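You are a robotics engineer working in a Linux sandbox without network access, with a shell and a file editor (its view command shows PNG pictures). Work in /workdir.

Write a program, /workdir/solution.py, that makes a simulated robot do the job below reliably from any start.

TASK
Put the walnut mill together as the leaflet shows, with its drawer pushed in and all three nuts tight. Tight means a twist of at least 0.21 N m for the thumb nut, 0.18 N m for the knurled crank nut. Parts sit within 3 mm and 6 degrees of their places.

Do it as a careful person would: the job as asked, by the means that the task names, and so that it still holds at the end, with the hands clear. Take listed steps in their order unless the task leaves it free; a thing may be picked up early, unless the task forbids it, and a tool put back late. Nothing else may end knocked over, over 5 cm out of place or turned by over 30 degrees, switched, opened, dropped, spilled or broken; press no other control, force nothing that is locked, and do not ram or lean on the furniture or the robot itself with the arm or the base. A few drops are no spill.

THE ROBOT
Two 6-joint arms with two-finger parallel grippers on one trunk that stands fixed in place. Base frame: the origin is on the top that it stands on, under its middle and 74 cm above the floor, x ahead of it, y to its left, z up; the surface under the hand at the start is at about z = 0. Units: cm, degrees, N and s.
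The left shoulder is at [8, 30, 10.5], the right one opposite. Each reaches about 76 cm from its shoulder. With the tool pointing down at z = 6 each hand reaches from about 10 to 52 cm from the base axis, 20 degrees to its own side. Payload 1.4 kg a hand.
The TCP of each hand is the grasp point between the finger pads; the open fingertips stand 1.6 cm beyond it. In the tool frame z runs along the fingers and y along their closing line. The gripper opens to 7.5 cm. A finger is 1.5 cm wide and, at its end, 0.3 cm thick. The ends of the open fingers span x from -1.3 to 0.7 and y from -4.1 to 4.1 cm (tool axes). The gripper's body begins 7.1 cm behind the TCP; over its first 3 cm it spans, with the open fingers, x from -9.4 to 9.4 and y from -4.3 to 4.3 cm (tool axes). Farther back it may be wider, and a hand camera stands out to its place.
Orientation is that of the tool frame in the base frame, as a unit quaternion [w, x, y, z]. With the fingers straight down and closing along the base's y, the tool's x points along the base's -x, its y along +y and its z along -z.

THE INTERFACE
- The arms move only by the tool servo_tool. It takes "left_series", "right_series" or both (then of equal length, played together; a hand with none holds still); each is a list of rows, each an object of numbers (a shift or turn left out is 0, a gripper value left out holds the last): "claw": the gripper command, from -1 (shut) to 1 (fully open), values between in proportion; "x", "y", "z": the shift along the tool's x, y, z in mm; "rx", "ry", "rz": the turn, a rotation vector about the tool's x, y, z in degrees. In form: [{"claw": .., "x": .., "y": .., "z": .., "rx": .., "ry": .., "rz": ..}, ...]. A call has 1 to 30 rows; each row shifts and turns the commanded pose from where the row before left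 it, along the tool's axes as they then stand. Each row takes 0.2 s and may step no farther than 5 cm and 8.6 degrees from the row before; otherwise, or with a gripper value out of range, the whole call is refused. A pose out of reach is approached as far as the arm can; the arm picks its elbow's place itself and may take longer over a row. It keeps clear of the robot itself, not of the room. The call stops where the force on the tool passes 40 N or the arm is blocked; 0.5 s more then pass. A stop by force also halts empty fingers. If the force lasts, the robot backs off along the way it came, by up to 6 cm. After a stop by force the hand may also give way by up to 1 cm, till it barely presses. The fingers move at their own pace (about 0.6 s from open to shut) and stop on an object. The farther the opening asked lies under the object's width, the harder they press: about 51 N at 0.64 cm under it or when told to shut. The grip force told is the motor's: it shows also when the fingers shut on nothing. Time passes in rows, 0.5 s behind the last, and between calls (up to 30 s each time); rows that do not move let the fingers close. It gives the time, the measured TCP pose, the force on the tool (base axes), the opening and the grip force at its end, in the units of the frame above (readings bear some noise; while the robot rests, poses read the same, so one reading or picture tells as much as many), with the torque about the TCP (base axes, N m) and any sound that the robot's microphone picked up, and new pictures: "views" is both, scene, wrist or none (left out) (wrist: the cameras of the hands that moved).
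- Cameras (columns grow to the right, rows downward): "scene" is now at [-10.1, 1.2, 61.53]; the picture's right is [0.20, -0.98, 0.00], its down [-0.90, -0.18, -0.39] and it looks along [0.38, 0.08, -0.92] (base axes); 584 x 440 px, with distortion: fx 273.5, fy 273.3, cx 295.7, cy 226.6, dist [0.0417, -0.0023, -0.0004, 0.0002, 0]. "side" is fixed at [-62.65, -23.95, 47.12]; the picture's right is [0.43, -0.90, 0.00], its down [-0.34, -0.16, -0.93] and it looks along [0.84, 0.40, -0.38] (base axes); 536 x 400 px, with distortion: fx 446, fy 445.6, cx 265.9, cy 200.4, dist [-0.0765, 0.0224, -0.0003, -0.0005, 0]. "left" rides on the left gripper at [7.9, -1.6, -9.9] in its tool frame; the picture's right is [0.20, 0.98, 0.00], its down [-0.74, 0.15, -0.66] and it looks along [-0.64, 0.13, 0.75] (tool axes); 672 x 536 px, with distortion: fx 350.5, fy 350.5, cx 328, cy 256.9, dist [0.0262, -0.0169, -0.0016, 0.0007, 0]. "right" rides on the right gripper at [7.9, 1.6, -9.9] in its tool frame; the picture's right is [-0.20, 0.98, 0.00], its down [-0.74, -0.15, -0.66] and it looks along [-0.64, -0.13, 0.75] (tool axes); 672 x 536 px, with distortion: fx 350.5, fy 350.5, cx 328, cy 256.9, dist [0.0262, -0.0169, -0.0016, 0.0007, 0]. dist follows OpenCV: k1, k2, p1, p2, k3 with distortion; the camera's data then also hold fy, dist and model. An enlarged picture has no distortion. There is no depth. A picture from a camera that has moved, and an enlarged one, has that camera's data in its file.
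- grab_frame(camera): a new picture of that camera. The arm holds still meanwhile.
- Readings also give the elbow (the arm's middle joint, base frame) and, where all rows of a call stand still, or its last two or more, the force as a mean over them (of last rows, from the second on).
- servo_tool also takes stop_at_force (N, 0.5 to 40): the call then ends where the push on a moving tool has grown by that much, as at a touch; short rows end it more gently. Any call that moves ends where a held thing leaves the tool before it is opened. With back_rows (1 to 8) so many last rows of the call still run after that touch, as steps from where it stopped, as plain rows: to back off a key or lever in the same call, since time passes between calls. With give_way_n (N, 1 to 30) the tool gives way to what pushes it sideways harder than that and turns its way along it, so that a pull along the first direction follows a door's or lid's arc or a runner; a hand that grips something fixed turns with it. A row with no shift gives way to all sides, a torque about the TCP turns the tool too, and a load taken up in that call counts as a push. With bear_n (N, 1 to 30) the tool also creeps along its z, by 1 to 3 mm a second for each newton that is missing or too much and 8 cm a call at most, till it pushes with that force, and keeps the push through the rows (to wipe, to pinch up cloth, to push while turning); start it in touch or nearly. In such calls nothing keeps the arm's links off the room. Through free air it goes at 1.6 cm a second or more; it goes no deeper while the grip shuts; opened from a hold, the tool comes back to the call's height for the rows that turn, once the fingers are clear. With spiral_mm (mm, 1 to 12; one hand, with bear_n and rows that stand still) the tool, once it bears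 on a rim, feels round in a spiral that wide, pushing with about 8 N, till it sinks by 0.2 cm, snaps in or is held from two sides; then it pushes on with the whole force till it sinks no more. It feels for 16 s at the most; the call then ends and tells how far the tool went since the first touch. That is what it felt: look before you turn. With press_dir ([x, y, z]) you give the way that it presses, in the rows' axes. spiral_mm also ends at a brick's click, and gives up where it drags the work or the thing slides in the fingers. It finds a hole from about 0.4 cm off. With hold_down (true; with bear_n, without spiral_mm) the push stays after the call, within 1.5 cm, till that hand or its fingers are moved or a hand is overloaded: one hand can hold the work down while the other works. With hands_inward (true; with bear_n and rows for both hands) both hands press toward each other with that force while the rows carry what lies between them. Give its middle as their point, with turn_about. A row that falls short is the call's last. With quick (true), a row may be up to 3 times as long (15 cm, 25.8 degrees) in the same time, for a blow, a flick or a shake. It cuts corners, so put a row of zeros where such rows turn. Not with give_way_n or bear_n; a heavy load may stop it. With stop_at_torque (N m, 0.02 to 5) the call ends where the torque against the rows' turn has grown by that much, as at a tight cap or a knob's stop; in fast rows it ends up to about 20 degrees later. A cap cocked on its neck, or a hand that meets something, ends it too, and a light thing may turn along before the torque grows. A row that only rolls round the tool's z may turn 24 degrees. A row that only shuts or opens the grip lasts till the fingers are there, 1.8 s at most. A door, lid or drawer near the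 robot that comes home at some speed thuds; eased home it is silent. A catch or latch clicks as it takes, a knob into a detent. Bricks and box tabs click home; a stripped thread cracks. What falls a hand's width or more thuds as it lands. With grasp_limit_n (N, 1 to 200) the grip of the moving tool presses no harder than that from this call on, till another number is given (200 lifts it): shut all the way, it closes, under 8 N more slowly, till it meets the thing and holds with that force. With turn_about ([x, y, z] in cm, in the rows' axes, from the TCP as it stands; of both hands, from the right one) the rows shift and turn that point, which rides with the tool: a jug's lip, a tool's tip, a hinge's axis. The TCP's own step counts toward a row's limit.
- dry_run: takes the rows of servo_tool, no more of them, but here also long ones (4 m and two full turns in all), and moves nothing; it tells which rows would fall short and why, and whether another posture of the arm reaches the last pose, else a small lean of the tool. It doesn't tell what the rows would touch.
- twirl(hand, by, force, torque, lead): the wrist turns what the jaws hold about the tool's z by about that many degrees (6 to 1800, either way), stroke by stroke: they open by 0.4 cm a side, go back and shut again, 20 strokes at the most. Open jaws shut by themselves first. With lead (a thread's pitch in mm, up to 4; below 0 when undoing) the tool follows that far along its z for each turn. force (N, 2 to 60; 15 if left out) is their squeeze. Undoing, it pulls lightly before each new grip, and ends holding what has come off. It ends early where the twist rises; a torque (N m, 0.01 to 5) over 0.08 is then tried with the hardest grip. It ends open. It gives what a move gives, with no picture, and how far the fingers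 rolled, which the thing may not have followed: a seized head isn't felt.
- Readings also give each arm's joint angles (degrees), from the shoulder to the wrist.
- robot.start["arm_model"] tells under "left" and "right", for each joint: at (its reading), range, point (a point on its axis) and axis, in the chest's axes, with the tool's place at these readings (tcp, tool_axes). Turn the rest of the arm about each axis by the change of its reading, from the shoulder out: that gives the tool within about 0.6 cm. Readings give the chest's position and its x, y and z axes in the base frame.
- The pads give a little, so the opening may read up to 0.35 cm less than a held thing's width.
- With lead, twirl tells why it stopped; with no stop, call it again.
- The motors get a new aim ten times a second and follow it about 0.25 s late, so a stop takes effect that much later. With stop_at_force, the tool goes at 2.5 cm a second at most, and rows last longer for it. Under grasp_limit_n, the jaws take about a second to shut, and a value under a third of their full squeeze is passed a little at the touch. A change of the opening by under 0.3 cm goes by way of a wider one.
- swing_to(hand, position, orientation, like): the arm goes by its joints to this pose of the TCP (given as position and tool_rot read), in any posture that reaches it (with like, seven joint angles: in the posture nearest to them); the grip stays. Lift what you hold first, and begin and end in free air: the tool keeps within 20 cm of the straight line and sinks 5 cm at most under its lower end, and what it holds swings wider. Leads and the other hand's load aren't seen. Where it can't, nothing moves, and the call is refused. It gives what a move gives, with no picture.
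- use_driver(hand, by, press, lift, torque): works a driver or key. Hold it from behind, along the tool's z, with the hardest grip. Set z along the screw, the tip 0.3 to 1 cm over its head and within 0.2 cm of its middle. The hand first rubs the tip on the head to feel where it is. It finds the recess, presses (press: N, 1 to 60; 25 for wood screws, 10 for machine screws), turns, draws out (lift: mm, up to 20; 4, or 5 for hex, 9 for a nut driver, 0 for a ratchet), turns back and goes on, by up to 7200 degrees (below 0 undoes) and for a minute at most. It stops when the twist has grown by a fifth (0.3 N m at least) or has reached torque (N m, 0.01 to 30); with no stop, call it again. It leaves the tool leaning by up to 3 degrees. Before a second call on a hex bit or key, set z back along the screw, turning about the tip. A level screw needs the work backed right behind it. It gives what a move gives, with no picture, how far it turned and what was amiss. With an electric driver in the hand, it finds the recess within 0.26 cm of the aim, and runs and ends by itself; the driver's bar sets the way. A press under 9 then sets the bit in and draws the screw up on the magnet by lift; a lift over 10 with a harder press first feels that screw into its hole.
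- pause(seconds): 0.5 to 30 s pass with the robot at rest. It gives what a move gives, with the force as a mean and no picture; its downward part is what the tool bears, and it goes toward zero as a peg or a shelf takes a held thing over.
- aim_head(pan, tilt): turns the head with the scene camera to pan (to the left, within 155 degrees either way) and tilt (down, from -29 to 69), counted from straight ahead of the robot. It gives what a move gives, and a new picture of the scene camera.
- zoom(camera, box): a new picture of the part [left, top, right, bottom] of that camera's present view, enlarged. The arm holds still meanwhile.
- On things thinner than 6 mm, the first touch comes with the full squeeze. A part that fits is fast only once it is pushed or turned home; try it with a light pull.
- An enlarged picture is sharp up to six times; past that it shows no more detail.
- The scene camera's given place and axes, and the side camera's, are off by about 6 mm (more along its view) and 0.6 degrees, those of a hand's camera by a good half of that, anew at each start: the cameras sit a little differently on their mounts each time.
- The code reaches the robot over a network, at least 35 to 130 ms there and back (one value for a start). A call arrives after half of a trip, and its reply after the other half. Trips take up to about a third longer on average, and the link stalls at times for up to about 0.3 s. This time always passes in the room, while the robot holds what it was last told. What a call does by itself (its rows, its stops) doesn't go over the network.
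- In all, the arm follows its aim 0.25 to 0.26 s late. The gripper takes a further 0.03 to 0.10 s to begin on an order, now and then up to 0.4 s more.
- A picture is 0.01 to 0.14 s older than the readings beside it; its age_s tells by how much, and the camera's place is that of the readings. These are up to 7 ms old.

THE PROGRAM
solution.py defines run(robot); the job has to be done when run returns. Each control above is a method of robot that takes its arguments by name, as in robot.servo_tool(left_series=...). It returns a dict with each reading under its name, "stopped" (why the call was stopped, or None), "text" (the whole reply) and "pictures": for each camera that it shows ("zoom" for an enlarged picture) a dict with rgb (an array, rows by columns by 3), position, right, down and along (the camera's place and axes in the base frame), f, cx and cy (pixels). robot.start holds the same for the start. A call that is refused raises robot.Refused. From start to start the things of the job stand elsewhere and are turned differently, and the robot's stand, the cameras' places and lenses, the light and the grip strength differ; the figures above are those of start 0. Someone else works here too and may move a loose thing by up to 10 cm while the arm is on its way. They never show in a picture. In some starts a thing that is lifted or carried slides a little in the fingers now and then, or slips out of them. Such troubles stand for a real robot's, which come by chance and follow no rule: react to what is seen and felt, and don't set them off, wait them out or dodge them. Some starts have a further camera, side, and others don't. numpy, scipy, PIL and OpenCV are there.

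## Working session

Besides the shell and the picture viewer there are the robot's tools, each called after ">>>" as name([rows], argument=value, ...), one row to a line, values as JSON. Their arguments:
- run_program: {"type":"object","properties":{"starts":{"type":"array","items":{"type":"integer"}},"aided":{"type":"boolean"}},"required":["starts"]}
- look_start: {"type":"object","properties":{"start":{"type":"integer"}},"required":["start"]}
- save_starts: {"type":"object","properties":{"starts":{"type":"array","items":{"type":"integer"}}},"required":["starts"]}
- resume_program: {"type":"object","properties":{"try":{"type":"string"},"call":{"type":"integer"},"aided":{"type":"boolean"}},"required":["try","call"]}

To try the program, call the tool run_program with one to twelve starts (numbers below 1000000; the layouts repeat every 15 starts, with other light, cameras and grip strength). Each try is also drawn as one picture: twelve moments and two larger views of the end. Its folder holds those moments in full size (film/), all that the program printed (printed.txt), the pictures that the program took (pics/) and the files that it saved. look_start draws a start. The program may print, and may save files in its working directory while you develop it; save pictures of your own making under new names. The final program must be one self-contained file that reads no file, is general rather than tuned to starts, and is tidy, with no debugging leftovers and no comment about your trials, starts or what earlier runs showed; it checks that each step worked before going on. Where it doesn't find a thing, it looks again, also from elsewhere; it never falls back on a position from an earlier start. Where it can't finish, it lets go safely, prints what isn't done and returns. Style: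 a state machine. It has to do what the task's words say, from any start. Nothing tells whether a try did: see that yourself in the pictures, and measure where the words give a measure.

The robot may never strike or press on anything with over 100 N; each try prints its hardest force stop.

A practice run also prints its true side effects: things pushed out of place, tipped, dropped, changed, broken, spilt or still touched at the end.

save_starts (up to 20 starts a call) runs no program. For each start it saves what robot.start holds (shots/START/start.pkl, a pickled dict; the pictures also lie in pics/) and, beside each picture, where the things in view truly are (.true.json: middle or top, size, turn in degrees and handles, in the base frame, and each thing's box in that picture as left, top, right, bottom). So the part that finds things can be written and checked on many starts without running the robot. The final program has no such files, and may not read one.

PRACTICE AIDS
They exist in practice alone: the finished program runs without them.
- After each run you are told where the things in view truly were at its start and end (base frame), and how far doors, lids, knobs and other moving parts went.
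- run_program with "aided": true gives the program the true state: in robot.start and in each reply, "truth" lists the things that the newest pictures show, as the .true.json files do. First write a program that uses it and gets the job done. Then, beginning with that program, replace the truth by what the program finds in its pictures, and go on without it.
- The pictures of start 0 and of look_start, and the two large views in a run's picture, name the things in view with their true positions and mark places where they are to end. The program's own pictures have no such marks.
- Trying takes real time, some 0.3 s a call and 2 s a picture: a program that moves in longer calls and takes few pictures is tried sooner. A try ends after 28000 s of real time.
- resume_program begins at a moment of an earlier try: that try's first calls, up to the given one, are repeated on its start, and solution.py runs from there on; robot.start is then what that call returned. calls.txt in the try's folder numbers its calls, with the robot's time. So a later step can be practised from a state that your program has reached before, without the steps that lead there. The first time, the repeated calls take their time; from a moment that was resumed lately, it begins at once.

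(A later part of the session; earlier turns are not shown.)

```bash
cd /workdir && cat src/s50_plan.py
```

```text
# ----------------------------------------------------------------------------
# Planning: clearances, ways through the air, and which hand holds a part how.
# ----------------------------------------------------------------------------

GRID_LOW, GRID_CELLS = vec(-30, -85, 0), (131, 171, 50)
GROUND = np.moveaxis(np.indices((*GRID_CELLS[:2], 1)), 0, -1)[:, :, 0] + GRID_LOW
STAND_OFF, PUSH_GAP, KNOB_OPENING = 6.0, 0.7, 4.6
SPARE_OPENINGS = (2.6, 1.5, 0.9)
RELAY_COST = 5.0
LANE_ROOM, SLIDING_RADIUS, MILL_SIDE = 0.8, 9.0, ((6.2, 5.0), (6.8, 9.55))


def cheapest(plans):
    return min((plan for plan in plans if plan and np.isfinite(plan.cost)), key=lambda plan: plan.cost, default=None)


def wrist_out(side, q):
    """How far the wrist stands out from the swivel's axis, on which the arm's posture is not defined."""
    frames = links(side, q)
    return ((frames[4][..., :3, 3] - ROOT[side]) * frames[0][..., :3, 0]).sum(-1)


def strain(side, q):
    """How poor postures are; infinite where the arm folds onto itself or is stretched right out."""
    cost = 2 * np.maximum(1 - joint_room(side, q) / 20, 0) ** 2 + (q[..., 4] / 70) ** 4 + 0.3 * (q[..., 5] / 100) ** 2
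    cost += np.maximum(-q[..., 1] / 25 - 1, 0) ** 2 + np.maximum((62 - q[..., 2]) / 13, 0) ** 2
    return np.where((wrist_out(side, q) < 7) | (q[..., 2] < 28), np.inf, cost)


def way_out(tools):
    """The direction in which open fingers leave what they held: between backward and upward."""
    y, z = tools[..., :3, 1], tools[..., :3, 2]
    way = 0.9 * (UP - y * y[..., 2:]) - z
    return way / np.linalg.norm(way, axis=-1, keepdims=True)


def coming_and_going(tools, opening):
    return [(moved(tools, back * way_out(tools)), opening, 0.2 * back) for back in (0, 1.5, 3.5, STAND_OFF)]


def off_segment(points, a, b):
    a, ray = a[..., None, :], (b - a)[..., None, :]
    share = np.clip(((points - a) * ray).sum(-1, keepdims=True) / (ray ** 2).sum(-1, keepdims=True), 0, 1)
    return np.linalg.norm(points - a - share * ray, axis=-1)


def arm_bulk(side, q, width):
    """Spheres around a whole arm, with a margin around the links that swing."""
    fingers, balls = apply(forward(side, q), [(-2.5, 0, -4.5), (-0.7, 0, -0.3)]), ARM_BALLS[side]
    return Balls(np.vstack([ball_centres(side, q), fingers]),
                 np.r_[balls[:, 3] + np.where(balls[:, 4], 1.5, 0.3), 3.8 + width / 2, 1.6 + width / 2])


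class Room:
    """All that an arm must keep clear of."""

    def __init__(self, arms, parts):
        self.arms, self.parts, self.slack = arms, parts, 0.0
        self.rest = {side: vec(0, -35, 100, 55, 0, 0) for side in SIDES}
        self.failures = {side: np.zeros((0, 6)) for side in SIDES}
        self.set_clutter(np.zeros(GRID_CELLS[:2]))

    def shun(self, arm):
        """Notes that something went wrong in an arm's present posture, so that later plans differ."""
        self.failures[arm.side] = np.vstack([self.failures[arm.side], arm.posture])

    def set_clutter(self, heights):
        grid = np.moveaxis(np.indices(GRID_CELLS, np.float32), 0, -1) + GRID_LOW.astype(np.float32)
        solid = grid[..., 2] < heights[..., None]
        for ball in POLE_BALLS:
            near = tuple(slice(max(int(c) - 7, 0), int(c) + 8) for c in ball[:3] - GRID_LOW)
            solid[near] |= np.linalg.norm(grid[near] - ball[:3], axis=-1) < ball[3]
        for root in ROOT.values():
            solid |= (abs(grid - np.float32(root * (1, 1, 0))) < MOUNT_ROOM).all(-1)
        self.heights = heights
        self.clutter = np.float32(ndimage.distance_transform_edt(~solid) - ndimage.distance_transform_cdt(solid) - 0.3)

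    def choose_rests(self):
        """Finds each arm a high posture in which it is out of the way, and clear of the walls."""
        for side, outward in zip(SIDES, (1, -1)):
            postures = np.array(list(product(outward * np.arange(-40.0, 26, 5), (-35, -20), [100], (45, 60), [0], [0])))
            room = self.clearance(self.arms[side], postures, FULL_OPENING).min(1)
            self.rest[side] = postures[np.argmax(postures @ (outward, -1, 0, -0.3, 0, 0) + 15 * np.minimum(room, 4))]

    def distance(self, points, ignore=()):
        """From the clutter and the parts that no hand holds."""
        near = ndimage.map_coordinates(self.clutter, (points - GRID_LOW).T, order=1, mode="nearest")
        for part in self.parts:
            if part.found and part not in ignore and not isinstance(part.parent, Hand):
                close = np.flatnonzero(cdist(points, [part.middle])[:, 0] < part.shape.radius + 7)
                near[close] = np.minimum(near[close], part.distance(points[close]))
        return near

    def other_arm(self, arm, resting):
        other = self.arms[SIDES[1 - SIDES.index(arm.side)]]
        return arm_bulk(other.side, self.rest[other.side] if resting else other.posture, other.width)

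    def clearance(self, arm, q, opening, ignore=(), load=None, other=None):
        """For many postures, the room left to the fingertips, the rest of the fingers, the arm, and the load."""
        frames = links(arm.side, q)
        tools = frames[-1]
        spread = np.multiply.outer(np.broadcast_to(opening, len(q)) / 2, FINGER_BALLS[:, 4])
        fingers = apply(tools, FINGER_BALLS[:, :3]) + spread[..., None] * tools[:, None, :3, 1]
        balls = ARM_BALLS[arm.side][5:]
        load = np.zeros((0, 3)) if load is None else load
        points = np.concatenate([fingers, ball_centres(arm.side, q)[:, 5:], apply(tools, load)], 1)
        radii = np.r_[FINGER_BALLS[:, 3], balls[:, 3] + 0.5, np.zeros(len(load))]
        group = np.r_[FINGER_BALLS[:, 2] < 0, np.full(len(balls), 2), np.full(len(load), 3)]
        flat = points.reshape(-1, 3)
        other = other or self.other_arm(arm, resting=True)
        near = np.minimum(self.distance(flat, ignore), other.distance(flat)).reshape(len(q), -1)
        shoulder, elbow = frames[1][:, :3, 3], frames[2][:, :3, 3]
        own = np.minimum(off_segment(points, shoulder * (1, 1, 0), shoulder) - 5.4, off_segment(points, shoulder, elbow) - 4.5)
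        own[:, len(FINGER_BALLS) + np.flatnonzero(balls[:, 4] < 4)] = np.inf
        as_read = apply(forward(arm.side, q + arm.hand.misreading) @ inverse(tools), points)  # The robot's guard goes by this.
        pole = off_segment(as_read, *POLE_ENDS) - POLE_RADIUS
        near = np.min([near, own, pole, points[..., 2]], 0) - radii
        return np.stack([near[:, group == k].min(1, initial=9.0) for k in range(4)], 1)

    def with_least_slack(self, plan):
        """What a planning function gives with the usual margins or, failing that, with narrower ones."""
        for self.slack in (0.0, 0.4):
            result = plan()
            if result:
                break
        self.slack = 0.0
        return result

    def cost(self, arm, stages, cost=0.0, ignore=(), other=None):
        """How poor each of many sequences is; a stage is (tool poses, openings, room wanted)."""
        count, slack, misreading = len(stages[0][0]), self.slack, arm.hand.misreading
        cost = cost + np.zeros(count)
        postures, worst = np.zeros((len(stages), count, 6)), np.zeros((2, count))
        alive = np.flatnonzero(np.isfinite(cost))
        for q, (tools, _, wanted) in zip(postures, stages):
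            q[alive] = solve(arm.side, tools[alive])
            alive = alive[joint_room(arm.side, q[alive] + misreading) > 5 - 10 * slack - 5 * min(np.max(wanted), 1)]
        for q in postures:
            shunned = 2.5 * np.exp(-(cdist(q[alive], self.failures[arm.side]) / 35) ** 2).sum(1)
            worst[0, alive] = np.maximum(worst[0, alive], strain(arm.side, q[alive] + misreading) + shunned)
        for q, (_, opening, wanted) in zip(postures, stages):
            alive = alive[np.isfinite(worst[:, alive]).all(0)]
            for some in np.array_split(alive, 1 + len(alive) // 200) if len(alive) else ():
                room = self.clearance(arm, q[some], np.broadcast_to(opening, count)[some], ignore, other=other) - wanted
                lack = np.maximum(-room.min(1), 0)
                crowding = np.exp(-np.maximum(room[:, :3], 0) / (0.3, 0.5, 1.2)) @ (1.0, 2.0, 2.5) + 6 * lack
                crowding[lack > slack + 0.8 * np.max(wanted)] = np.inf
                worst[1, some] = np.maximum(worst[1, some], crowding)
        total = np.full(count, np.inf)
        total[alive] = (cost + worst.sum(0))[alive]
        return total

    def viewpoint(self, arm, point, radius, rise=(10, 35), unlike=None, screens=()):
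        """A pose from which the hand's camera sees a ball around a point, at an angle to another line of sight."""
        count = 2500
        azimuth, distance = RANDOM.uniform(0, 360, count), RANDOM.uniform(22, 60, count)
        sight = shift(*point) @ rot_z(azimuth) @ rot_x(90 + RANDOM.uniform(*rise, count))
        sight = moved(sight, -distance[:, None] * sight[:, :3, 2])
        aside = rot_z(RANDOM.uniform(-100, 100, count)) @ rot_y(RANDOM.uniform(-22, 22, count)) @ rot_x(-20)
        tools = sight @ aside @ inverse(arm.camera.local)
        cost = 0.03 * distance + 0.01 * np.linalg.norm(solve(arm.side, tools) - arm.posture, axis=1)
        if unlike is not None:
            cost += 6 * (sight[:, :2, 2] @ unit(unlike[:2])) ** 4
        other = self.other_arm(arm, resting=False)
        cost = self.cost(arm, [(tools, FULL_OPENING, 5.0)], cost, other=other)
        best = [k for k in np.argsort(cost)[:80] if np.isfinite(cost[k])]
        targets = point + RANDOM.normal(size=(40, 3)) * radius / 2.5
        for k in best:
            hidden = other.blocks(targets, sight[k, :3, 3])
            for body in screens:
                back = inverse(body.world)
                hidden |= body.shape.blocks(apply(back, targets), apply(back, sight[k, :3, 3]))
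            cost[k] += 10 * hidden.mean()
        return tools[min(best, key=cost.__getitem__)] if best else None

    def route(self, arm, goal):
        """Postures from where the arm is to a goal posture, as clear as can be had; None if there are none."""
        load = apply(arm.held.local, arm.held.shape.skin) if arm.held else None
        other, start = self.other_arm(arm, resting=False), arm.posture
        weights = vec(0.6, 0.6, 0.5, 0.3, 0.25, 0.12)

        def room_at(q):
            room = self.clearance(arm, q, arm.width, load=load, other=other).min(1)
            return np.minimum(room, wrist_out(arm.side, q + arm.hand.misreading) - 4)

        def leg_cost(a, b):
            length = norm((b - a) * weights)
            room = room_at(np.linspace(a, b, 3 + int(length / 1.2)))
            return length * (1 + 25 * np.mean(np.maximum(1 - room / 3.5, 0) ** 2)) + 1e-6 if room.min() > least else np.inf

        least = min(0.8, room_at(np.array([start, goal])).min() - 0.15)
        for count in (40, 120, 300):
            via = start + (goal - start) * np.clip(RANDOM.uniform(-0.3, 1.3, (count, 1)), 0, 1)
            via[:, 1:4] += (vec(-15, 85, 60) - via[:, 1:4]) * RANDOM.uniform(0, 1, (count, 1))
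            via += RANDOM.normal(size=via.shape) * math.sqrt(count)
            via = np.clip(via, JOINT_LOW[arm.side] + 7, JOINT_HIGH[arm.side] - 7)
            via = via[(room_at(via) > 1.5) & (strain(arm.side, via) < 3)]
            nodes = np.vstack([start, goal, via])
            costs = cdist(nodes * weights, nodes * weights) + 1e-6
            known = np.zeros(costs.shape, bool)
            for _ in range(4 * count):
                lengths, next_node = dijkstra(np.where(known, costs, 2.0 * costs) + 2, indices=1, return_predecessors=True)
                if not np.isfinite(lengths[0]):
                    break
                path = [0]
                while path[-1] != 1:
                    path.append(next_node[path[-1]])
                new = [(a, b) for a, b in zip(path, path[1:]) if not known[a, b]]
                if not new:
                    return nodes[path]
                for a, b in new:
                    costs[a, b] = costs[b, a] = leg_cost(nodes[a], nodes[b])
                    known[a, b] = known[b, a] = True
        return None


class Holds:
    """For each grasp, the best way for one arm to have it on a part that is at one of some places.

    The part must be free to make the given moves from there, and the open hand to come and go at the first of them.
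    """

    def __init__(self, room, arm, grasps, places, moves, ignore, wanted=True):
        tools, widths = grasps[:2]
        at = (places[:, None] @ tools).reshape(-1, 4, 4)
        width = np.tile(widths, len(places))
        allowed = np.where(np.tile(np.broadcast_to(wanted, len(tools)), len(places)), 0.0, np.inf)
        carried = room.cost(arm, [(move @ at, width, 0.0) for move in moves[1:]], allowed, ignore)
        costs = []
        for k, spare in enumerate(SPARE_OPENINGS):
            opening = np.minimum(width + spare, FULL_OPENING)
            costs.append(room.cost(arm, coming_and_going(moves[0] @ at, opening), 0.5 * carried + 0.5 * k ** 2, ignore))
        costs = np.reshape(costs, (-1, len(tools)))
        best = costs.argmin(0)
        self.cost, self.place = costs.min(0), places[best % len(places)]
        self.tool = self.place @ tools
        self.width = widths
        self.opening = np.minimum(widths + np.take(SPARE_OPENINGS, best // len(places)), FULL_OPENING)


class Carry:
    """One arm takes a part and brings it to its seat, or to a spot on the table where it can be taken better."""

    def __init__(self, arm, part, pick, drop, grasp, cost, moves, sway):
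        self.arm, self.part, self.cost, self.moves, self.sway = arm, part, cost, moves, sway
        self.grip = inverse(part.world) @ pick.tool[grasp]
        self.width, self.opening = pick.width[grasp], pick.opening[grasp]
        self.goal, self.release = drop.tool[grasp] @ inverse(self.grip), drop.opening[grasp]
        self.tools, self.planned = np.array([pick.tool[grasp], drop.tool[grasp]]), True

    @property
    def final(self):
        return self.sway is not None

    def renew(self, room, goals):
        """Chooses among goals for the part as it now sits in the hand. Tells whether one can be reached."""
        self.grip = inverse(self.part.local)
        grasps, places = (self.grip[None], vec(self.width)), self.part.kind.alike(goals)
        drop = room.with_least_slack(lambda: cheapest([Holds(room, self.arm, grasps, places, self.moves, ())]))
        if drop:
            self.goal, self.release = drop.place[0], drop.opening[0]
        return drop is not None

    def tool_for(self, place):
        """Where the tool must be for the held part to be at a place; a round part's turn is left as planned."""
        spin = yaw_of(self.grip @ self.part.local) if self.part.kind.round else 0.0
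        return place @ rot_z(spin) @ inverse(self.part.local)


LIFT = [shift(z=z) for z in (0.0, 2.0, 5.0)]


def free_spots(room, part, keep_clear=()):
    """Poses of a part on the open table between the arms, the roomiest first."""
    xy = np.array([(x, y, 0.5) for x in range(14, 50, 2) for y in range(-30, 31, 2)], float)
    space = room.distance(xy, [part])
    for other in room.parts:
        if other.found and other is not part:
            space = np.minimum(space, cdist(xy[:, :2], apply(other.world, other.shape.skin)[:, :2]).min(1))
    if len(keep_clear):
        space = np.minimum(space, cdist(xy[:, :2], keep_clear[:, :2]).min(1) - 3)
    reach = np.max([np.linalg.norm(xy[:, :2] - ROOT[side][:2], axis=1) for side in SIDES], 0)
    merit = np.minimum(space - part.shape.radius, 6) - 0.2 * np.maximum(reach - 42, 0) - 0.02 * abs(xy[:, 0] - 26)
    merit[space < 0.6 * part.shape.radius + 1.5] = -np.inf
    spots = []
    while len(spots) < 6 and np.isfinite(merit.max()):
        spots.append(xy[merit.argmax()])
        merit[np.linalg.norm(xy - spots[-1], axis=1) < 9] = -np.inf
    return spots


def lying_poses(room, part, spot, rests):
    """The ways in which a part fits on a spot."""
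    poses = (place for rest in rests for place in moved(part.kind.lying(rest, 30), spot * (1, 1, 0)))
    return [place for place in poses if room.distance(apply(place, part.shape.skin), [part]).min() > 1.5]


def plan_carry(room, part, seats=(), ways_in=(), lift=LIFT, keep_clear=()):
    """The first carry of the best plan that brings a part to one of some seats, or just away if there are none.

    A way in is a sway with the moves that it leads to.
    """
    kind, arms = part.kind, list(room.arms.values())
    poorness = kind.grasps[2]

    def holds_at(places, free_to, wanted=(True, True)):
        return [Holds(room, arm, kind.grasps, kind.alike(places), free_to, [part], some) for arm, some in zip(arms, wanted)]

    def consider(drops, onward, sway=None, moves=LIFT):
        total = to_take + [holds.cost for holds in drops] + onward
        k, grasp = np.unravel_index(total.argmin(), total.shape)
        if np.isfinite(total[k, grasp]):
            plans.append(Carry(arms[k], part, picks[k], drops[k], grasp, total[k, grasp], moves, sway))

    picks, plans = holds_at([part.world], lift), []
    to_take = np.array([holds.cost for holds in picks]) + poorness
    if not np.isfinite(to_take.min()):
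        return None
    to_seat, floor = np.full(to_take.shape, np.inf), to_take.min()
    for sway, moves in ways_in:
        drops = holds_at(seats, moves)
        costs = np.array([holds.cost for holds in drops])
        consider(drops, costs + poorness + 0.6 * norm(sway), sway, moves)
        if plans and cheapest(plans).cost < 7:
            return cheapest(plans)
        to_seat = np.minimum(to_seat, 2 * costs + poorness + 0.6 * norm(sway))
        floor = to_take.min() + RELAY_COST + (to_seat + poorness).min()
    if not np.isfinite(floor):
        return None
    usual = part.lies_as_usual
    wanted = (to_take < to_take.min() + 2) | (to_seat < to_seat.min() + 3) | (room.slack > 0 or not usual)
    stops = []
    for spot in free_spots(room, part, keep_clear):
        if plans and cheapest(plans).cost < floor + 3:
            break
        stops += [holds_at([place], LIFT[::2], wanted)
                  for place in lying_poses(room, part, spot, kind.rests[:1] if usual else kind.rests)]
        ease = np.array([[holds.cost for holds in stop] for stop in stops]).reshape(-1, *to_take.shape)
        in_hand, onward = to_seat, np.zeros(len(stops))
        for _ in range(3 if seats else 0):
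            onward = RELAY_COST + (ease + poorness + in_hand).min((1, 2))
            in_hand = np.minimum(to_seat, (ease + onward[:, None, None]).min(0, initial=np.inf))
        for stop, rest_cost in zip(stops, onward):
            consider(stop, rest_cost)
    return cheapest(plans)


ATTITUDES = np.array([tool_pose((0, 0, 0), azimuth, lean) @ rot_z(roll)
                      for azimuth in range(0, 360, 15) for lean in range(0, 91, 10) for roll in range(-90, 91, 30)
                      if lean or not roll])
LEVEL_ATTITUDES = ATTITUDES[abs(ATTITUDES[:, 2, 1]) < 0.01]


class Push:
    """How shut fingertips best push a part, at a point of it, through a straight stroke."""

    def __init__(self, room, part, point, stroke):
        self.cost, self.part, way = np.inf, part, unit(stroke)
        tools = ATTITUDES[ATTITUDES[:, :3, 2] @ way > -0.2] @ shift(0.12, 0, -1.4)
        fingers = apply(tools, FINGER_BALLS[:, :3])
        ahead = (fingers @ way - np.clip(np.linalg.norm(np.cross(fingers, way), axis=2) - 1, 0, 9)).max(1)
        tools = moved(tools, point - np.outer(ahead + PUSH_GAP, way))
        for arm in room.arms.values():
            costs = room.cost(arm, coming_and_going(tools, 0.0), 2 * ahead)
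            for share, stages in ((0.5, 1), (1.0, 4)):
                with part.imagined(moved(part.world, share * stroke)):
                    costs = room.cost(arm, coming_and_going(moved(tools, share * stroke), 0.0)[:stages], 0.6 * costs)
            if costs.min() < self.cost:
                first = tools[costs.argmin()]
                self.cost, self.arm, self.tools = costs.min(), arm, np.array([first, moved(first, stroke)])


def plan_nudge(room, mill, lane, movable, most):
    """A push of at most so many cm on the mill's side that takes points in front of it clear of all that is not movable."""
    options, foot = [], apply(mill.world, mill.shape.skin)
    least = min(LANE_ROOM / 2, room.distance(foot, [mill]).min() - 0.2)
    for side, along, (out, height), length in product((0, 90, 180), np.linspace(-5, 5, 5), MILL_SIDE, np.arange(0.8, most, 0.3)):
        point = apply(mill.world @ rot_z(side), (out, along, height))
        stroke, lever = -length * heading(yaw_of(mill.world) + side), (point - mill.middle) * (1, 1, 0)
        angle = math.degrees(np.cross(lever, stroke)[2] / (SLIDING_RADIUS ** 2 + lever @ lever))
        slide = moved(turned_about(rot_z(angle), point), stroke)
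        freed = room.distance(apply(slide, lane), [mill, *movable]).min()
        if freed > LANE_ROOM / 2 and room.distance(apply(slide, foot), [mill]).min() > least:
            options.append((length + 0.1 * height - 4 * min(freed, 2 * LANE_ROOM), point, stroke))
    pushes = (Push(room, mill, point, stroke) for _, point, stroke in sorted(options, key=lambda option: option[0])[:25])
    return next((push for push in pushes if np.isfinite(push.cost)), None)


class Strokes:
    """The widest sweep in which one arm can turn a nut on an upright thread: from the first azimuth down to the last."""

    PAD_HEIGHT, STEP = 1.2, 7.5

    def __init__(self, room, arm, nut, seat, other=None):
        self.arm, self.opening = arm, nut.kind.pinches[0][1] + 1.6
        self.cost, self.counterhold = np.inf, None
        azimuths = bearing(seat - ROOT[arm.side]) + self.STEP * np.arange(-13, 14)
        leans = np.arange(18, 61, 6)
        tools = np.array([self.tool(seat, azimuth, lean) for lean in leans for azimuth in azimuths])
        stages = [(moved(tools, UP * rise), self.opening, (-0.15, 0, 0, 0)) for rise in (0, 0.8)]
        costs = room.cost(arm, stages, ignore=[nut], other=other).reshape(len(leans), -1)
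        entries = room.cost(arm, coming_and_going(tools, self.opening)[1:], ignore=[nut], other=other).reshape(costs.shape)
        for lean, cost, entry in zip(leans, costs, entries):
            for low, high in zip(*np.triu_indices(len(azimuths), 4)):
                some = slice(low, high + 1)
                total = cost[some].max() + 0.3 * entry[some].min() + 60 / min(high - low, 17) + (lean / 45) ** 4
                if total < self.cost:
                    self.cost, self.lean, self.first, self.last = total, lean, azimuths[high], azimuths[low]
                    self.entry = azimuths[some][entry[some].argmin()]
                    self.tools = np.array([self.tool(seat, self.first), self.tool(seat, self.last)])

    def tool(self, nut_place, azimuth, lean=None):
        return tool_pose(nut_place + UP * self.PAD_HEIGHT, azimuth, lean or self.lean) @ shift(*-PAD)

    def arc(self, nut_place, start, end, step=7.8):
        return [self.tool(nut_place, a) for a in np.linspace(start, end, 2 + int(abs(end - start) / step))[1:]]

    @property
    def azimuth(self):
        middle = (self.first + self.last) / 2
        return middle + wrap(bearing(self.arm.hand.world[:3, 1]) - 90 - middle)


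def levelled(crank, seat):
    """The crank's pose once it is lifted level under its nut's seat."""
    return shift(*seat - 0.8 * UP) @ rot_z(bearing(crank.world[:3, 0]))


def plan_counterhold(room, crank, nut, seat):
    """The best strokes for one hand on the crank's nut while the other holds the crank level by its knob."""
    level = levelled(crank, seat)
    tools = moved(LEVEL_ATTITUDES @ shift(*-PAD), apply(level, CRANK_KNOB))
    grips, plans = inverse(level) @ tools, []
    for holder, turner in (room.arms.values(), reversed(room.arms.values())):
        costs = room.cost(holder, coming_and_going(crank.world @ grips, KNOB_OPENING), abs(grips[:, 0, 1]))
        with crank.imagined(level):
            costs = room.cost(holder, coming_and_going(tools, KNOB_OPENING), 0.5 * costs)
            away = tools[:, :3, 2] @ (unit(seat - ROOT[turner.side]) + level[:3, 0] - 2 * UP)
            for k in {(costs + weight * away).argmin() for weight in (0.5, 1.5, 4.0)}:
                if np.isfinite(costs[k]):
                    strokes = Strokes(room, turner, nut, seat, arm_bulk(holder.side, solve(holder.side, tools[k]), 2.5))
                    strokes.cost, strokes.counterhold = strokes.cost + costs[k], grips[k]
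                    plans.append(strokes)
    return cheapest(plans)
```

```bash
cd /workdir && cat src/s60_find.py src/s70_skills.py
```

```text
# ----------------------------------------------------------------------------
# Finding the parts, and whatever else stands on the table.
# ----------------------------------------------------------------------------

# Brightness, redness and blueness against the table's, as logarithms: their middles and their half ranges.
COLOURS = {
    "bare table": ((0, 0, 0), (0.13, 0.035, 0.05)), "table": ((-0.15, 0.01, -0.01), (0.8, 0.07, 0.085)),
    "green": ((-0.7, -0.32, -0.02), (0.9, 0.24, 0.16)), "mahogany": ((-0.9, 0.32, -0.12), (1.0, 0.2, 0.25)),
    "pine": ((-0.35, 0.2, -0.26), (0.9, 0.12, 0.2)), "brass": ((-0.6, 0.22, -0.7), (1.1, 0.2, 0.42)),
    "steel": ((-0.25, -0.035, 0.125), (1.0, 0.07, 0.1)), "black": ((-1.3, -0.04, 0.14), (0.8, 0.09, 0.18)),
    "cream": ((-0.25, 0.01, -0.04), (0.8, 0.07, 0.1)), "paper": ((0.1, -0.02, 0.1), (0.7, 0.07, 0.09))}
FULL_CIRCLE = np.array([heading(angle) for angle in range(0, 360, 30)])
FOUND = 0.7

Sighting = namedtuple("Sighting", "merit pose middle fit")


def hull_of(points):
    """The ground cells within the convex hull of some points."""
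    inside = np.zeros(GRID_CELLS[:2], np.uint8)
    cv2.fillConvexPoly(inside, cv2.convexHull(np.round(points - GRID_LOW)[:, 1::-1].astype(np.int32)), 1)
    return inside > 0


def ground_near(points, radius):
    """The ground cells under balls round some points."""
    return (cdist(GROUND[..., :2].reshape(-1, 2), np.array(points)[:, :2]) < radius).any(1).reshape(GRID_CELLS[:2])


def table_top(votes):
    """The convex stretch of ground cells that were mostly seen as table (positive) and not as something else (negative)."""
    pieces = ndimage.label(ndimage.binary_opening(votes > 0, iterations=2))[0]
    sizes = np.bincount(pieces.ravel(), minlength=2)[1:]
    top = pieces == 1 + sizes.argmax()
    top = hull_of(np.vstack([GROUND[top], *ROOT.values()]))
    for piece in 1 + np.flatnonzero(sizes > 60):
        wider = hull_of(GROUND[top | (pieces == piece)])
        added = np.sign(votes[wider & ~top])
        if added.sum() > 0.4 * abs(added).sum():
            top = wider
    return top


class Scan:
    """A picture sorted by colour against the table, whose own colour is taken from some points on it."""

    def __init__(self, picture, table_points, known):
        self.picture, self.known = picture, []
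        self.covered = picture.masked[::2, ::2].copy()
        for body in known:
            self.cover(body)
        tints = np.log(cv2.pyrDown(picture.rgb.astype(np.float32)) + 8) @ np.float32([[0, 1, 0], [1, -1, -1], [0, 0, 1]])
        shown = table_points[self.sees(table_points)]
        table = usual = np.median(self.at(tints, shown) if len(shown) > 20 else tints.reshape(-1, 3), 0)
        coarse = cv2.resize(tints, (146, 110), interpolation=cv2.INTER_AREA)
        for _ in range(3):
            weight = np.exp(-0.5 * (((coarse - table) / (0.4, 0.025, 0.03)) ** 2).sum(2, keepdims=True))
            sums = cv2.GaussianBlur(np.dstack([weight * coarse, weight]), (0, 0), 6)
            table = (sums[..., :3] + 0.02 * usual) / (sums[..., 3:] + 0.02)
        self.tints = tints - cv2.resize(table.astype(np.float32), tints.shape[1::-1])

    def cover(self, body):
        """Leaves a known body out of the search."""
        self.known.append(body)
        for lump in body.shape.lumps:
            pixels, depth = self.picture.project(apply(body.world, lump))
            if depth.min() > 1:
                outline = cv2.convexHull(np.clip(pixels / 2, -9000, 9000).astype(np.int32))
                cv2.fillConvexPoly(self.covered, outline, 1)
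                cv2.polylines(self.covered, [outline], True, 1, 4)

    def under(self, image, pixels):
        column, row = np.moveaxis(np.clip(pixels, 0, self.picture.size - 2) / 2 + 0.5, -1, 0)
        return image[row.astype(int), column.astype(int)]

    def at(self, image, points):
        return self.under(image, self.picture.project(points)[0])

    def sees(self, points):
        return self.picture.shows(self.picture.project(points)[0]) & (self.at(self.covered, points) == 0)

    def coloured(self, *names):
        return np.any([(((self.tints - np.float32(middle)) / np.float32(span)) ** 2).sum(2) < 1
                       for middle, span in map(COLOURS.get, names)], 0) & (self.covered == 0)

    def clutter(self, most):
        """How high an unknown thing that stands on each ground cell may be."""
        table, seen = self.coloured("table"), self.sees(GROUND)
        feet = ndimage.binary_opening(seen & ~self.at(table, GROUND), np.ones((3, 3)))
        feet = ndimage.binary_dilation(feet, iterations=3, mask=~seen)
        columns = GROUND[feet][:, None] + np.outer(np.arange(1, most), UP)
        heights = np.zeros(feet.shape)
        heights[feet] = 1 + np.cumprod(ndimage.uniform_filter1d(1.0 * self.at(table, columns), 7) < 0.9, 1).sum(1)
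        return heights


class Search:
    """Looks for one part in a scan: first by its colours, then by its edges."""

    def __init__(self, scan, part):
        self.scan, self.part, self.shape = scan, part, part.shape
        self.step = float(np.clip((self.shape.high - self.shape.low).min() / 8, 0.5, 2))
        free = (scan.covered == 0) & ~scan.coloured("bare table")
        alike, table = scan.coloured(*part.kind.colours), scan.coloured("table")
        own, strange = free & alike, free & ~table & (self.shape.radius < 12)
        alike |= free & table & ("steel" in part.kind.colours)  # Steel mirrors the table.
        self.table = ndimage.binary_erosion(table & ~alike & (self.shape.radius > 8), iterations=2)
        self.inside = cv2.GaussianBlur(np.float32(np.maximum(own, 0.5 * alike) + 0.35 * scan.covered), (0, 0), 1)
        self.not_outside = cv2.GaussianBlur(np.float32(np.maximum(own, 0.8 * strange) + 0.2 * scan.covered), (0, 0), 1)

    def fill(self, poses):
        """How well the part, in each of many poses, covers a patch of its colours, and all of it."""
        ways, picture = FULL_CIRCLE[:, :2], self.scan.picture
        pixels, depth = picture.project(apply(poses, self.shape.hull))
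        margin = (0.5 + 0.04 * self.shape.radius) * picture.focal / depth[:, :1, None]
        rim = np.take_along_axis(pixels, (pixels @ ways.T).argmax(1)[..., None], 1) + margin * ways
        sides = np.roll(rim, 1, 1) - rim
        around = np.mean([self.scan.under(self.not_outside, rim + share * sides) for share in (0.2, 0.5, 0.8)], 0)
        inside = self.scan.at(self.inside, apply(poses, self.shape.core[:40])).mean(1)
        return inside - np.average(around, 1, np.linalg.norm(sides, axis=2))

    def guesses(self, rest, top, count):
        """The likeliest poses on the table top in which the part lies in one way."""
        poses = self.part.kind.lying(rest, 10)
        cells = np.mgrid[:GRID_CELLS[0] - 1:self.step, :GRID_CELLS[1] - 1:self.step, :1].reshape(3, -1)
        spots = cells.T[top[tuple(cells[:2].round().astype(int))]] + GRID_LOW
        near = apply(poses[0], self.shape.middle) + FULL_CIRCLE[::2] * np.hypot(*apply(poses[0], self.shape.core).T[:2]).min()
        spots = spots[self.scan.at(self.inside, spots[:, None] + near).max(1) > 0.55]
        merit = np.array([self.fill(moved(np.tile(p, (len(spots), 1, 1)), spots)) for p in poses])
        for _ in range(count):
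            if merit.max(initial=0) > 0.05:
                k, spot = np.unravel_index(merit.argmax(), merit.shape)
                yield moved(poses[k], spots[spot])
                similar = abs(wrap(np.arange(len(poses)) - k, len(poses))) < 5
                merit[np.ix_(similar, np.linalg.norm(spots - spots[spot], axis=1) < 1 + 0.4 * self.shape.radius)] = 0

    def rate(self, guess, *more_pictures):
        part = self.part.put(self.part.parent, guess).loosen_flat(0.1 + 0.7 * self.step, 6)
        part.loosen(0.03, 0.2, shift(*part.middle))
        if tilt_of(guess) > 10:
            part.loosen(0.15, 2.0, shift(*part.middle))
        fit = Fit([(picture, part) for picture in (self.scan.picture, *more_pictures)], self.scan.known).search(900)
        core = apply(part.world, self.shape.core[:60])
        buried = np.min([body.distance(core) for body in self.scan.known], 0) < -0.3
        merit = (fit.support() + 0.4 * self.fill(part.world[None])[0] - 0.12 * (not part.lies_as_usual)
                 - buried.mean() - 0.5 * max(0.5 - self.scan.sees(core).mean(), 0)
                 - 1.5 * self.scan.at(self.table, apply(part.world, self.shape.skin)).mean()
                 - 0.07 * min(sum(norm(part.middle - spot) < 1.5 for spot in part.missed_at), 3))
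        return Sighting(merit, part.world, part.middle, fit.undo())

    def find(self, top):
        """Fits the part to the likeliest places on the table top, and makes sure in an enlarged picture."""
        rests, reach = self.part.kind.rests, self.shape.radius
        sightings = [self.rate(guess) for rest in rests for guess in self.guesses(rest, top, 10 if rest is rests[0] else 3)]
        sightings = sorted((s for s in sightings if s.merit > FOUND - 0.15), key=lambda s: -s.merit)[:8]
        while sightings:
            middle = sightings[0].middle
            close_up = self.scan.picture.camera.close_up(middle, reach + 2)
            here = [s.pose for s in sightings if norm(s.middle - middle) < reach]
            sightings = [s for s in sightings if norm(s.middle - middle) >= reach]
            best = max((self.rate(guess, close_up) for guess in (*here, here[0] @ rot_z(180))), key=lambda s: s.merit)
            if best.merit > FOUND:
                best.fit.accept()
                self.scan.cover(self.part)
                return True
        return False


# ----------------------------------------------------------------------------
# Skills: looking, travelling, taking, lowering and letting go.
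# ----------------------------------------------------------------------------

SEEN, CLEARLY_SEEN = 0.42, 0.7
SLIPS = ((0.02, 0.2), (0.25, 3.0), (0.6, 9.0))
HEAD_TILT, HEAD_SWEEP, NECK = 60, 40, vec(-16, 0, 0)
THREAD, QUICK_TURN = 6 * 360, 12.0
RUB_PRESSURE, RUB_FORCE = 1.2, 2.0


class Setback(Exception):
    """A step did not go as it should."""


def demand(condition, complaint):
    if not condition:
        raise Setback(complaint)


class Worker:
    def __init__(self, robot):
        self.robot = robot
        self.table = Frame()
        self.arms = {side: Arm(robot, side, self.table) for side in SIDES}
        self.head = Frame(self.table, camera_pose(robot.start["pictures"]["scene"]))
        self.scene = Camera(robot, "scene", self.head, np.eye(4)).loosen((0.6, 0.6, 1.2), 0.6)
        self.parts = [Part(kind, self.table) for kind in KINDS.values() for _ in range(1 + (kind.name == "thumb nut"))]
        self.mill = self.part("base")
        self.room = Room(self.arms, self.parts)
        self.top, self.own_ground = ground_near([(25, 0)], 25), ground_near(list(ROOT.values()), 16)
        for arm in self.arms.values():
            self.own_ground |= ground_near(arm.bulk.shape.centres, arm.bulk.shape.radii + 4)
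        self.table_votes = np.zeros(self.top.shape, int)
        self.watcher = self.gaze = None

    def part(self, name):
        return next(part for part in self.parts if part.kind.name == name)

    def partner(self, arm):
        return next(other for other in self.arms.values() if other is not arm)

    @property
    def furniture(self):
        """The parts, and what stands fixed of the robot."""
        pole = Body(Balls(POLE_BALLS[:, :3], POLE_BALLS[:, 3] - 0.4), self.table)
        return [part for part in self.parts if part.found] + [pole, Body(MOUNTS, self.table)]

    @property
    def occluders(self):
        return self.furniture + [body for arm in self.arms.values() for body in (*arm.fingers.values(), arm.bulk)]

    @property
    def missing(self):
        return [part for part in self.parts if not part.found]

    def turn_head(self, pan):
        if pan != self.gaze:
            self.head.local = camera_pose(self.robot.aim_head(pan=pan, tilt=HEAD_TILT)["pictures"]["scene"])
            self.scene.loosen(0.03, 0.1)
            self.gaze = pan

    def face(self, point, radius):
        """Turns the head no farther from straight ahead than a ball around a point needs."""
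        view = self.scene.view
        for pan in range(0, 160, HEAD_SWEEP) if point[1] > 0 else range(0, -160, -HEAD_SWEEP):
            ball = apply(turned_about(rot_z(self.gaze - pan), NECK), point + radius * ALL_ROUND)
            if view.shows(view.project(ball)[0]).all():
                break
        self.turn_head(pan)

    def in_view(self, picture, part):
        return len(Sight(picture, part, self.occluders).points) > 0.6 * len(Sight(picture, part, ()).points)

    def scan(self, picture):
        known = [body for body in self.occluders if not any(map(body.hangs_on, self.missing))]
        return Scan(picture, GROUND[self.top & (self.room.heights == 0)], known)

    def chart(self):
        """Maps the table top and the unknown things on it.

        All beyond it counts as a wall, but for where the arms started, and the side from which the leaflet is read.
        """
        heights, leaflet = 0, self.part("leaflet")
        for pan in (HEAD_SWEEP, -HEAD_SWEEP, 0):
            self.turn_head(pan)
            scan = self.scan(self.scene.whole())
            self.table_votes += np.where(scan.at(scan.coloured("table"), GROUND), 1, -1) * scan.sees(GROUND)
            heights = np.maximum(heights, scan.clutter(20 if leaflet.found else 28))
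        self.top = table_top(self.table_votes)
        free = GROUND[self.top | self.own_ground]
        free = hull_of(np.vstack([free, free - 25 * leaflet.found * leaflet.world[:3, 1]]))
        rim = ndimage.binary_dilation(self.top, iterations=4) & ~ndimage.binary_erosion(self.top, iterations=3)
        self.room.set_clutter(np.select([~free, rim | ground_near(list(ROOT.values()), 10), self.top], [np.inf, 0, heights], 10))
        self.room.choose_rests()

    def seek(self, picture):
        """Looks for the missing parts in a picture. Gives the ground cells that it shows well."""
        scan = self.scan(picture)
        for part in self.missing:
            part.found = Search(scan, part.put(self.table)).find(self.top)
        return ndimage.binary_erosion(scan.sees(GROUND + UP), iterations=2)

    def calibrate(self, arm):
        """Finds the hand camera's true place from how it sees the fingers."""
        for opening in (FULL_OPENING, 4.0):
            arm.open(opening)
            picture = arm.camera.close_up(apply(arm.hand.world, (0, 0, -1)), 5.0)
            fit = Fit([(picture, finger) for finger in arm.fingers.values()]).search()
            fit.accept() if fit.support() > SEEN else fit.undo()

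    def calibrate_head(self):
        """Finds the head camera's true place from how it sees the parts as the head turns."""
        for pan in (HEAD_SWEEP, -HEAD_SWEEP):
            self.turn_head(pan)
            pictures = [self.scene.whole()] + [self.scene.close_up(self.mill.middle, 18)] * self.mill.found
            pairs = [(picture, part) for picture in pictures for part in self.parts if part.found]
            if pairs:
                fit = Fit(pairs, self.occluders).search()
                fit.accept() if fit.support() > SEEN else fit.undo()

    def doubt(self, part, along, about):
        """Allows for a part having moved, in the ways that it can."""
        if isinstance(part.parent, Hand):
            part.loosen(along, about, part.parent.world @ shift(*PAD))
        elif part.parent is self.table and part.corners[:, 2].min() < 0.4:
            part.loosen_flat(along, about)
            if tilt_of(part.world) > 3:
                part.loosen(along / 8, about / 4, shift(*part.middle))
        else:
            part.loosen(along, about, shift(*part.middle if part.parent is self.table else part.place))

    def pin(self, pictures, part, least=SEEN):
        """Fits one part and what hangs on it, allowing for ever wider slips. Tells whether it is there."""
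        pairs = [(picture, body) for picture in pictures for body in self.parts if body.hangs_on(part)]
        corners, merits = apply(part.local, part.shape.corners), {}
        for slip in SLIPS:
            self.doubt(part, *slip)
            fit = Fit(pairs, self.occluders).search()
            moved_by = np.linalg.norm(apply(part.local, part.shape.corners) - corners, axis=1).max()
            merits[fit.undo()] = agreement(fit.sights) - 0.025 * len(merits) - min(0.08 * moved_by, 0.12)
        best = max(merits, key=merits.get)
        if best.support() < least:
            part.belief.covariance = next(iter(merits)).prior
            return False
        best.accept()
        return True

    def recognise(self, part, guesses):
        """Looks from the head for a part at some poses on the mill. Tells whether it is at one of them."""
        first, middles = part.world, np.array([apply(guess, part.shape.middle) for guess in guesses])
        middle = middles.mean(0)
        radius = part.shape.radius + np.linalg.norm(middles - middle, axis=1).max() + 1
        self.face(middle, radius)
        picture = self.scene.close_up(middle, radius)

        def merit(guess):
            self.doubt(part.put(part.parent, guess), 0.2, 5)
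            return agreement(Fit([(picture, part)], self.occluders).search(600).undo().sights)

        if self.pin([picture], part.put(part.parent, max(guesses, key=merit)), least=0.62):
            return True
        self.doubt(part.put(part.parent, first), *SLIPS[1])
        return False

    def match(self, pictures, needed, also=()):
        """Fits all that shows to pictures. Tells whether the needed parts are there, of which the last must show.

        They and some others may have moved.
        """
        crank = self.part("crank")
        movable = list(dict.fromkeys([*needed, *also] + [crank] * (crank.parent is self.mill)))
        for part in dict.fromkeys([self.mill, *movable]):
            self.doubt(part, *SLIPS[0])
        fingers = [finger for arm in self.arms.values() if arm.camera is pictures[-1].camera for finger in arm.fingers.values()]
        near = [part for part in self.parts if norm(part.middle - pictures[-1].camera.place) < 45 and part.shape is not LEAFLET]
        bodies = [part for part in self.parts if part.found and (part in near or any(map(part.hangs_on, movable)))] + fingers
        fit = Fit([(picture, body) for picture in pictures for body in bodies], self.occluders).search()
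        shown = [part for part in movable if part in needed[-1:] or len(fit.matches(part)) > 50]
        unsure = [part for part in shown if fit.support(part) < CLEARLY_SEEN - 0.1 * (part is self.mill)]
        fit.sights = [s for s in fit.sights if s.matched.mean() > SEEN and not any(map(s.body.hangs_on, unsure))]
        fit.refine((1.5,)).accept()
        if not all(self.pin(pictures, part) or part not in needed for part in unsure):
            return False
        for part in needed:
            if part.kind.marks and find_turn(pictures, part, self.occluders):
                self.pin(pictures, part)
        return True

    def see(self, arm, *needed, also=(), point=None, radius=None, wide=True):
        """Looks at the last of some parts from the head and the hands. Tells whether all are about where they should be."""
        point = needed[-1].middle if point is None else point
        radius = radius or needed[-1].shape.radius + 1.5
        self.face(point, radius)
        pictures = [self.scene.close_up(point, radius + 2), arm.camera.close_up(point, radius)]
        if wide and pictures[-1].focal > 1.5 * arm.camera.view.focal:
            pictures.append(arm.camera.whole())
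        if self.watcher not in (None, arm):
            pictures.insert(1, self.watcher.camera.close_up(point, max(radius + 1, 7.0)))
        return self.match(pictures, needed, also)

    def go_and_look(self, arm, point, radius, **how):
        """Brings a hand's camera to bear on a ball around a point, if it can get there."""
        goal = self.room.viewpoint(arm, point, radius, **how)
        if goal is None or self.room.route(arm, solve(arm.side, goal)) is None:
            return False
        self.travel(arm, goal, FULL_OPENING)
        return True

    def watch(self, helper, point, radius, **how):
        """Has an idle hand's camera join in the looks at a point of the mill."""
        if self.go_and_look(helper, point, radius, **how) and self.see(helper, self.mill, radius=14, wide=False):
            self.watcher = helper

    def inspect(self, arm, part, point, radius):
        """Looks at a part on the mill, from elsewhere if need be. Tells whether it is about where it should be."""
        for helper in (None, arm, self.partner(arm)):
            if helper:
                self.park(self.partner(helper))
            if helper is None or self.go_and_look(helper, point, radius, rise=(15, 55), screens=[self.mill]):
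                if self.see(helper or arm, self.mill, part, point=point, radius=radius + 3):
                    return True
        return False

    def travel(self, arm, goal, opening=None):
        """Goes through the air to a pose."""
        if arm is self.watcher:
            self.watcher = None
        arm.allow_for_sag()
        route = self.room.route(arm, solve(arm.side, goal))
        demand(route is not None, f"the {arm.side} arm finds no clear way")
        poses = []
        for a, b in zip(route, route[1:]):
            count = math.ceil(max(abs(b - a).max() / 5, gap(forward(arm.side, a), forward(arm.side, b))[0] / 2.6)) + 1
            share = np.arange(1, count + 1) / count
            poses += list(forward(arm.side, a + np.outer(share - 0.08 * np.sin(2 * math.pi * share), b - a)))
        demand(arm.move(*poses, step=4.5, within=2.2, openings=[None] * (len(poses) // 2) + [opening]),
               f"the {arm.side} arm was stopped on its way")

    def park(self, arm):
        if abs(arm.posture - self.room.rest[arm.side]).max() > 8:
            self.travel(arm, forward(arm.side, self.room.rest[arm.side]))

    def settle(self, arm, goal, point=PAD, within=0.1):
        """Corrects the small errors that the joints' friction leaves at a point of the tool."""
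        for _ in range(5):
            if norm((apply(goal, point) - apply(arm.hand.world, point)) * (1, 1, 0.5)) < within:
                return
            arm.move(blend(arm.hand.world, goal, 0.8))

    def reach(self, arm, part, grip, opening):
        """Brings the fingers to a pose on a part."""

        def before(back):
            return moved(part.world @ grip, back * way_out(part.world @ grip))

        self.travel(arm, before(STAND_OFF), opening)
        for back, radius in ((1.8, 6.0), (0.0, 4.0)):
            first = part.world
            demand(self.see(arm, part, radius=max(radius, part.shape.radius + 1), wide=back > 0),
                   f"the {part.kind.name} is not where it was")
            if part.kind.round:
                grip = rot_z(yaw_of(inverse(part.world) @ first)) @ grip
            demand(gap(before(0), arm.hand.world)[1] < 15, f"the {part.kind.name} has been turned")
            demand(arm.move(before(back + 0.4 * STAND_OFF * (back > 0)), before(back)),
                   f"the fingers met something beside the {part.kind.name}")
        self.settle(arm, before(0))

    def grasp(self, arm, part, width):
        arm.shut()
        demand(-0.45 < arm.width - width < 0.35, f"the fingers missed the {part.kind.name}")
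        arm.held = part.put(arm.hand)
        self.doubt(part, 0.12, 1.5)

    def let_go(self, arm, opening, parent=None):
        """Opens the fingers and draws them away."""
        if arm.held:
            arm.held.put(parent or self.table)
            arm.held = None
        arm.relax(opening)
        tool = arm.hand.world
        arm.allow_for_sag()
        arm.move(moved(tool, way_out(tool)), moved(tool, STAND_OFF * way_out(tool)))

    def rub(self, arm, tool, way, wiggle):
        """Rests the held part lightly on a rim and urges it round ever harder, turning it to and fro."""
        pivot, axes = apply(tool, arm.held.local[:3, 3]), aligning(UP, way)
        arm.press(*[arm.pushing(turned_about(rot_z(wiggle * math.sin(12 * share ** 2)), pivot) @ tool, pivot,
                                axes @ heading(1200 * share) * RUB_FORCE * share - RUB_PRESSURE * way)
                    for share in np.sqrt(np.arange(1, 27) / 26)], step=0.9)

    def regrip(self, strokes, nut, place, force):
        """Opens the fingers, goes back to where a stroke begins and shuts them on the nut."""
        arm = strokes.arm
        back = [arm.hand.reading_for(tool) for tool in strokes.arc(place, strokes.azimuth, strokes.first, QUICK_TURN)]
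        free = arm.send([arm.hand.reading] * 2 + back + back[-1:], [None, strokes.opening], quick=True)
        demand(free and norm(arm.lag) < 1.5, f"the fingers met something at the {nut.kind.name}")
        if norm(arm.lag) > 0.3:
            arm.allow_for_sag()
            self.settle(arm, strokes.tool(place, strokes.first), within=0.2)
        arm.shut(force)
        demand(abs(arm.width - nut.kind.pinches[0][1]) < 0.5, f"the fingers missed the {nut.kind.name}")

    def run_down(self, strokes, nut, seat, length):
        """Turns a nut down a thread of some length, stroke by stroke, until it is all but on its seat or goes no farther."""
        arm, stops = strokes.arm, 0
        while nut.turned < THREAD - 80 and stops < 4:
            place = seat + UP * length * (1 - nut.turned / THREAD)
            self.regrip(strokes, nut, place, 30)
            first, last = strokes.azimuth, max(strokes.last, strokes.first - (THREAD - 50 - nut.turned))
            ahead = strokes.arc(place - 0.2 * UP, strokes.first, last, QUICK_TURN)
            free = arm.send([arm.hand.reading_for(tool) for tool in ahead], quick=True, stop_at_torque=0.45)
            stops = 0 if free else stops + 1
            nut.turned += first - strokes.azimuth

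    def tighten(self, strokes, nut, seat, twist):
        """Turns a nut on in small steps. Tells whether the twist rose by so much over what it took before, and stayed."""
        arm, felt = strokes.arm, []
        while len(felt) < 130:
            self.regrip(strokes, nut, seat, 200)
            for azimuth in np.arange(strokes.first - 5, strokes.last - 1, -5):
                arm.press(strokes.tool(seat, azimuth + 2.5), strokes.tool(seat, azimuth))
                felt.append(arm.twist)
                dragging = np.clip(np.median([0] + felt[-30:-9]), 0.12, 0.25)
                if len(felt) > 4 and np.median(felt[-5:]) > dragging + twist:
                    return True
                demand(norm(arm.lag) < 2.0, f"the mill gives way under the {nut.kind.name}")
        return False

    def shove(self, arm, tool, stroke):
        """Pushes what stands before a tool pose through a stroke, no harder than it takes."""
        way, gone, force = unit(stroke), 0.0, 0.0
        while gone < norm(stroke) + PUSH_GAP and force < 18:
            ahead = moved(tool, (gone + 0.3) * way)
            if not arm.press(arm.pushing(ahead, apply(ahead, PAD), force * way)):
                break
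            before, gone = gone, (arm.pad - apply(tool, PAD)) @ way
            force += 1.0 * (gone < before + 0.1)
        arm.relax()
```

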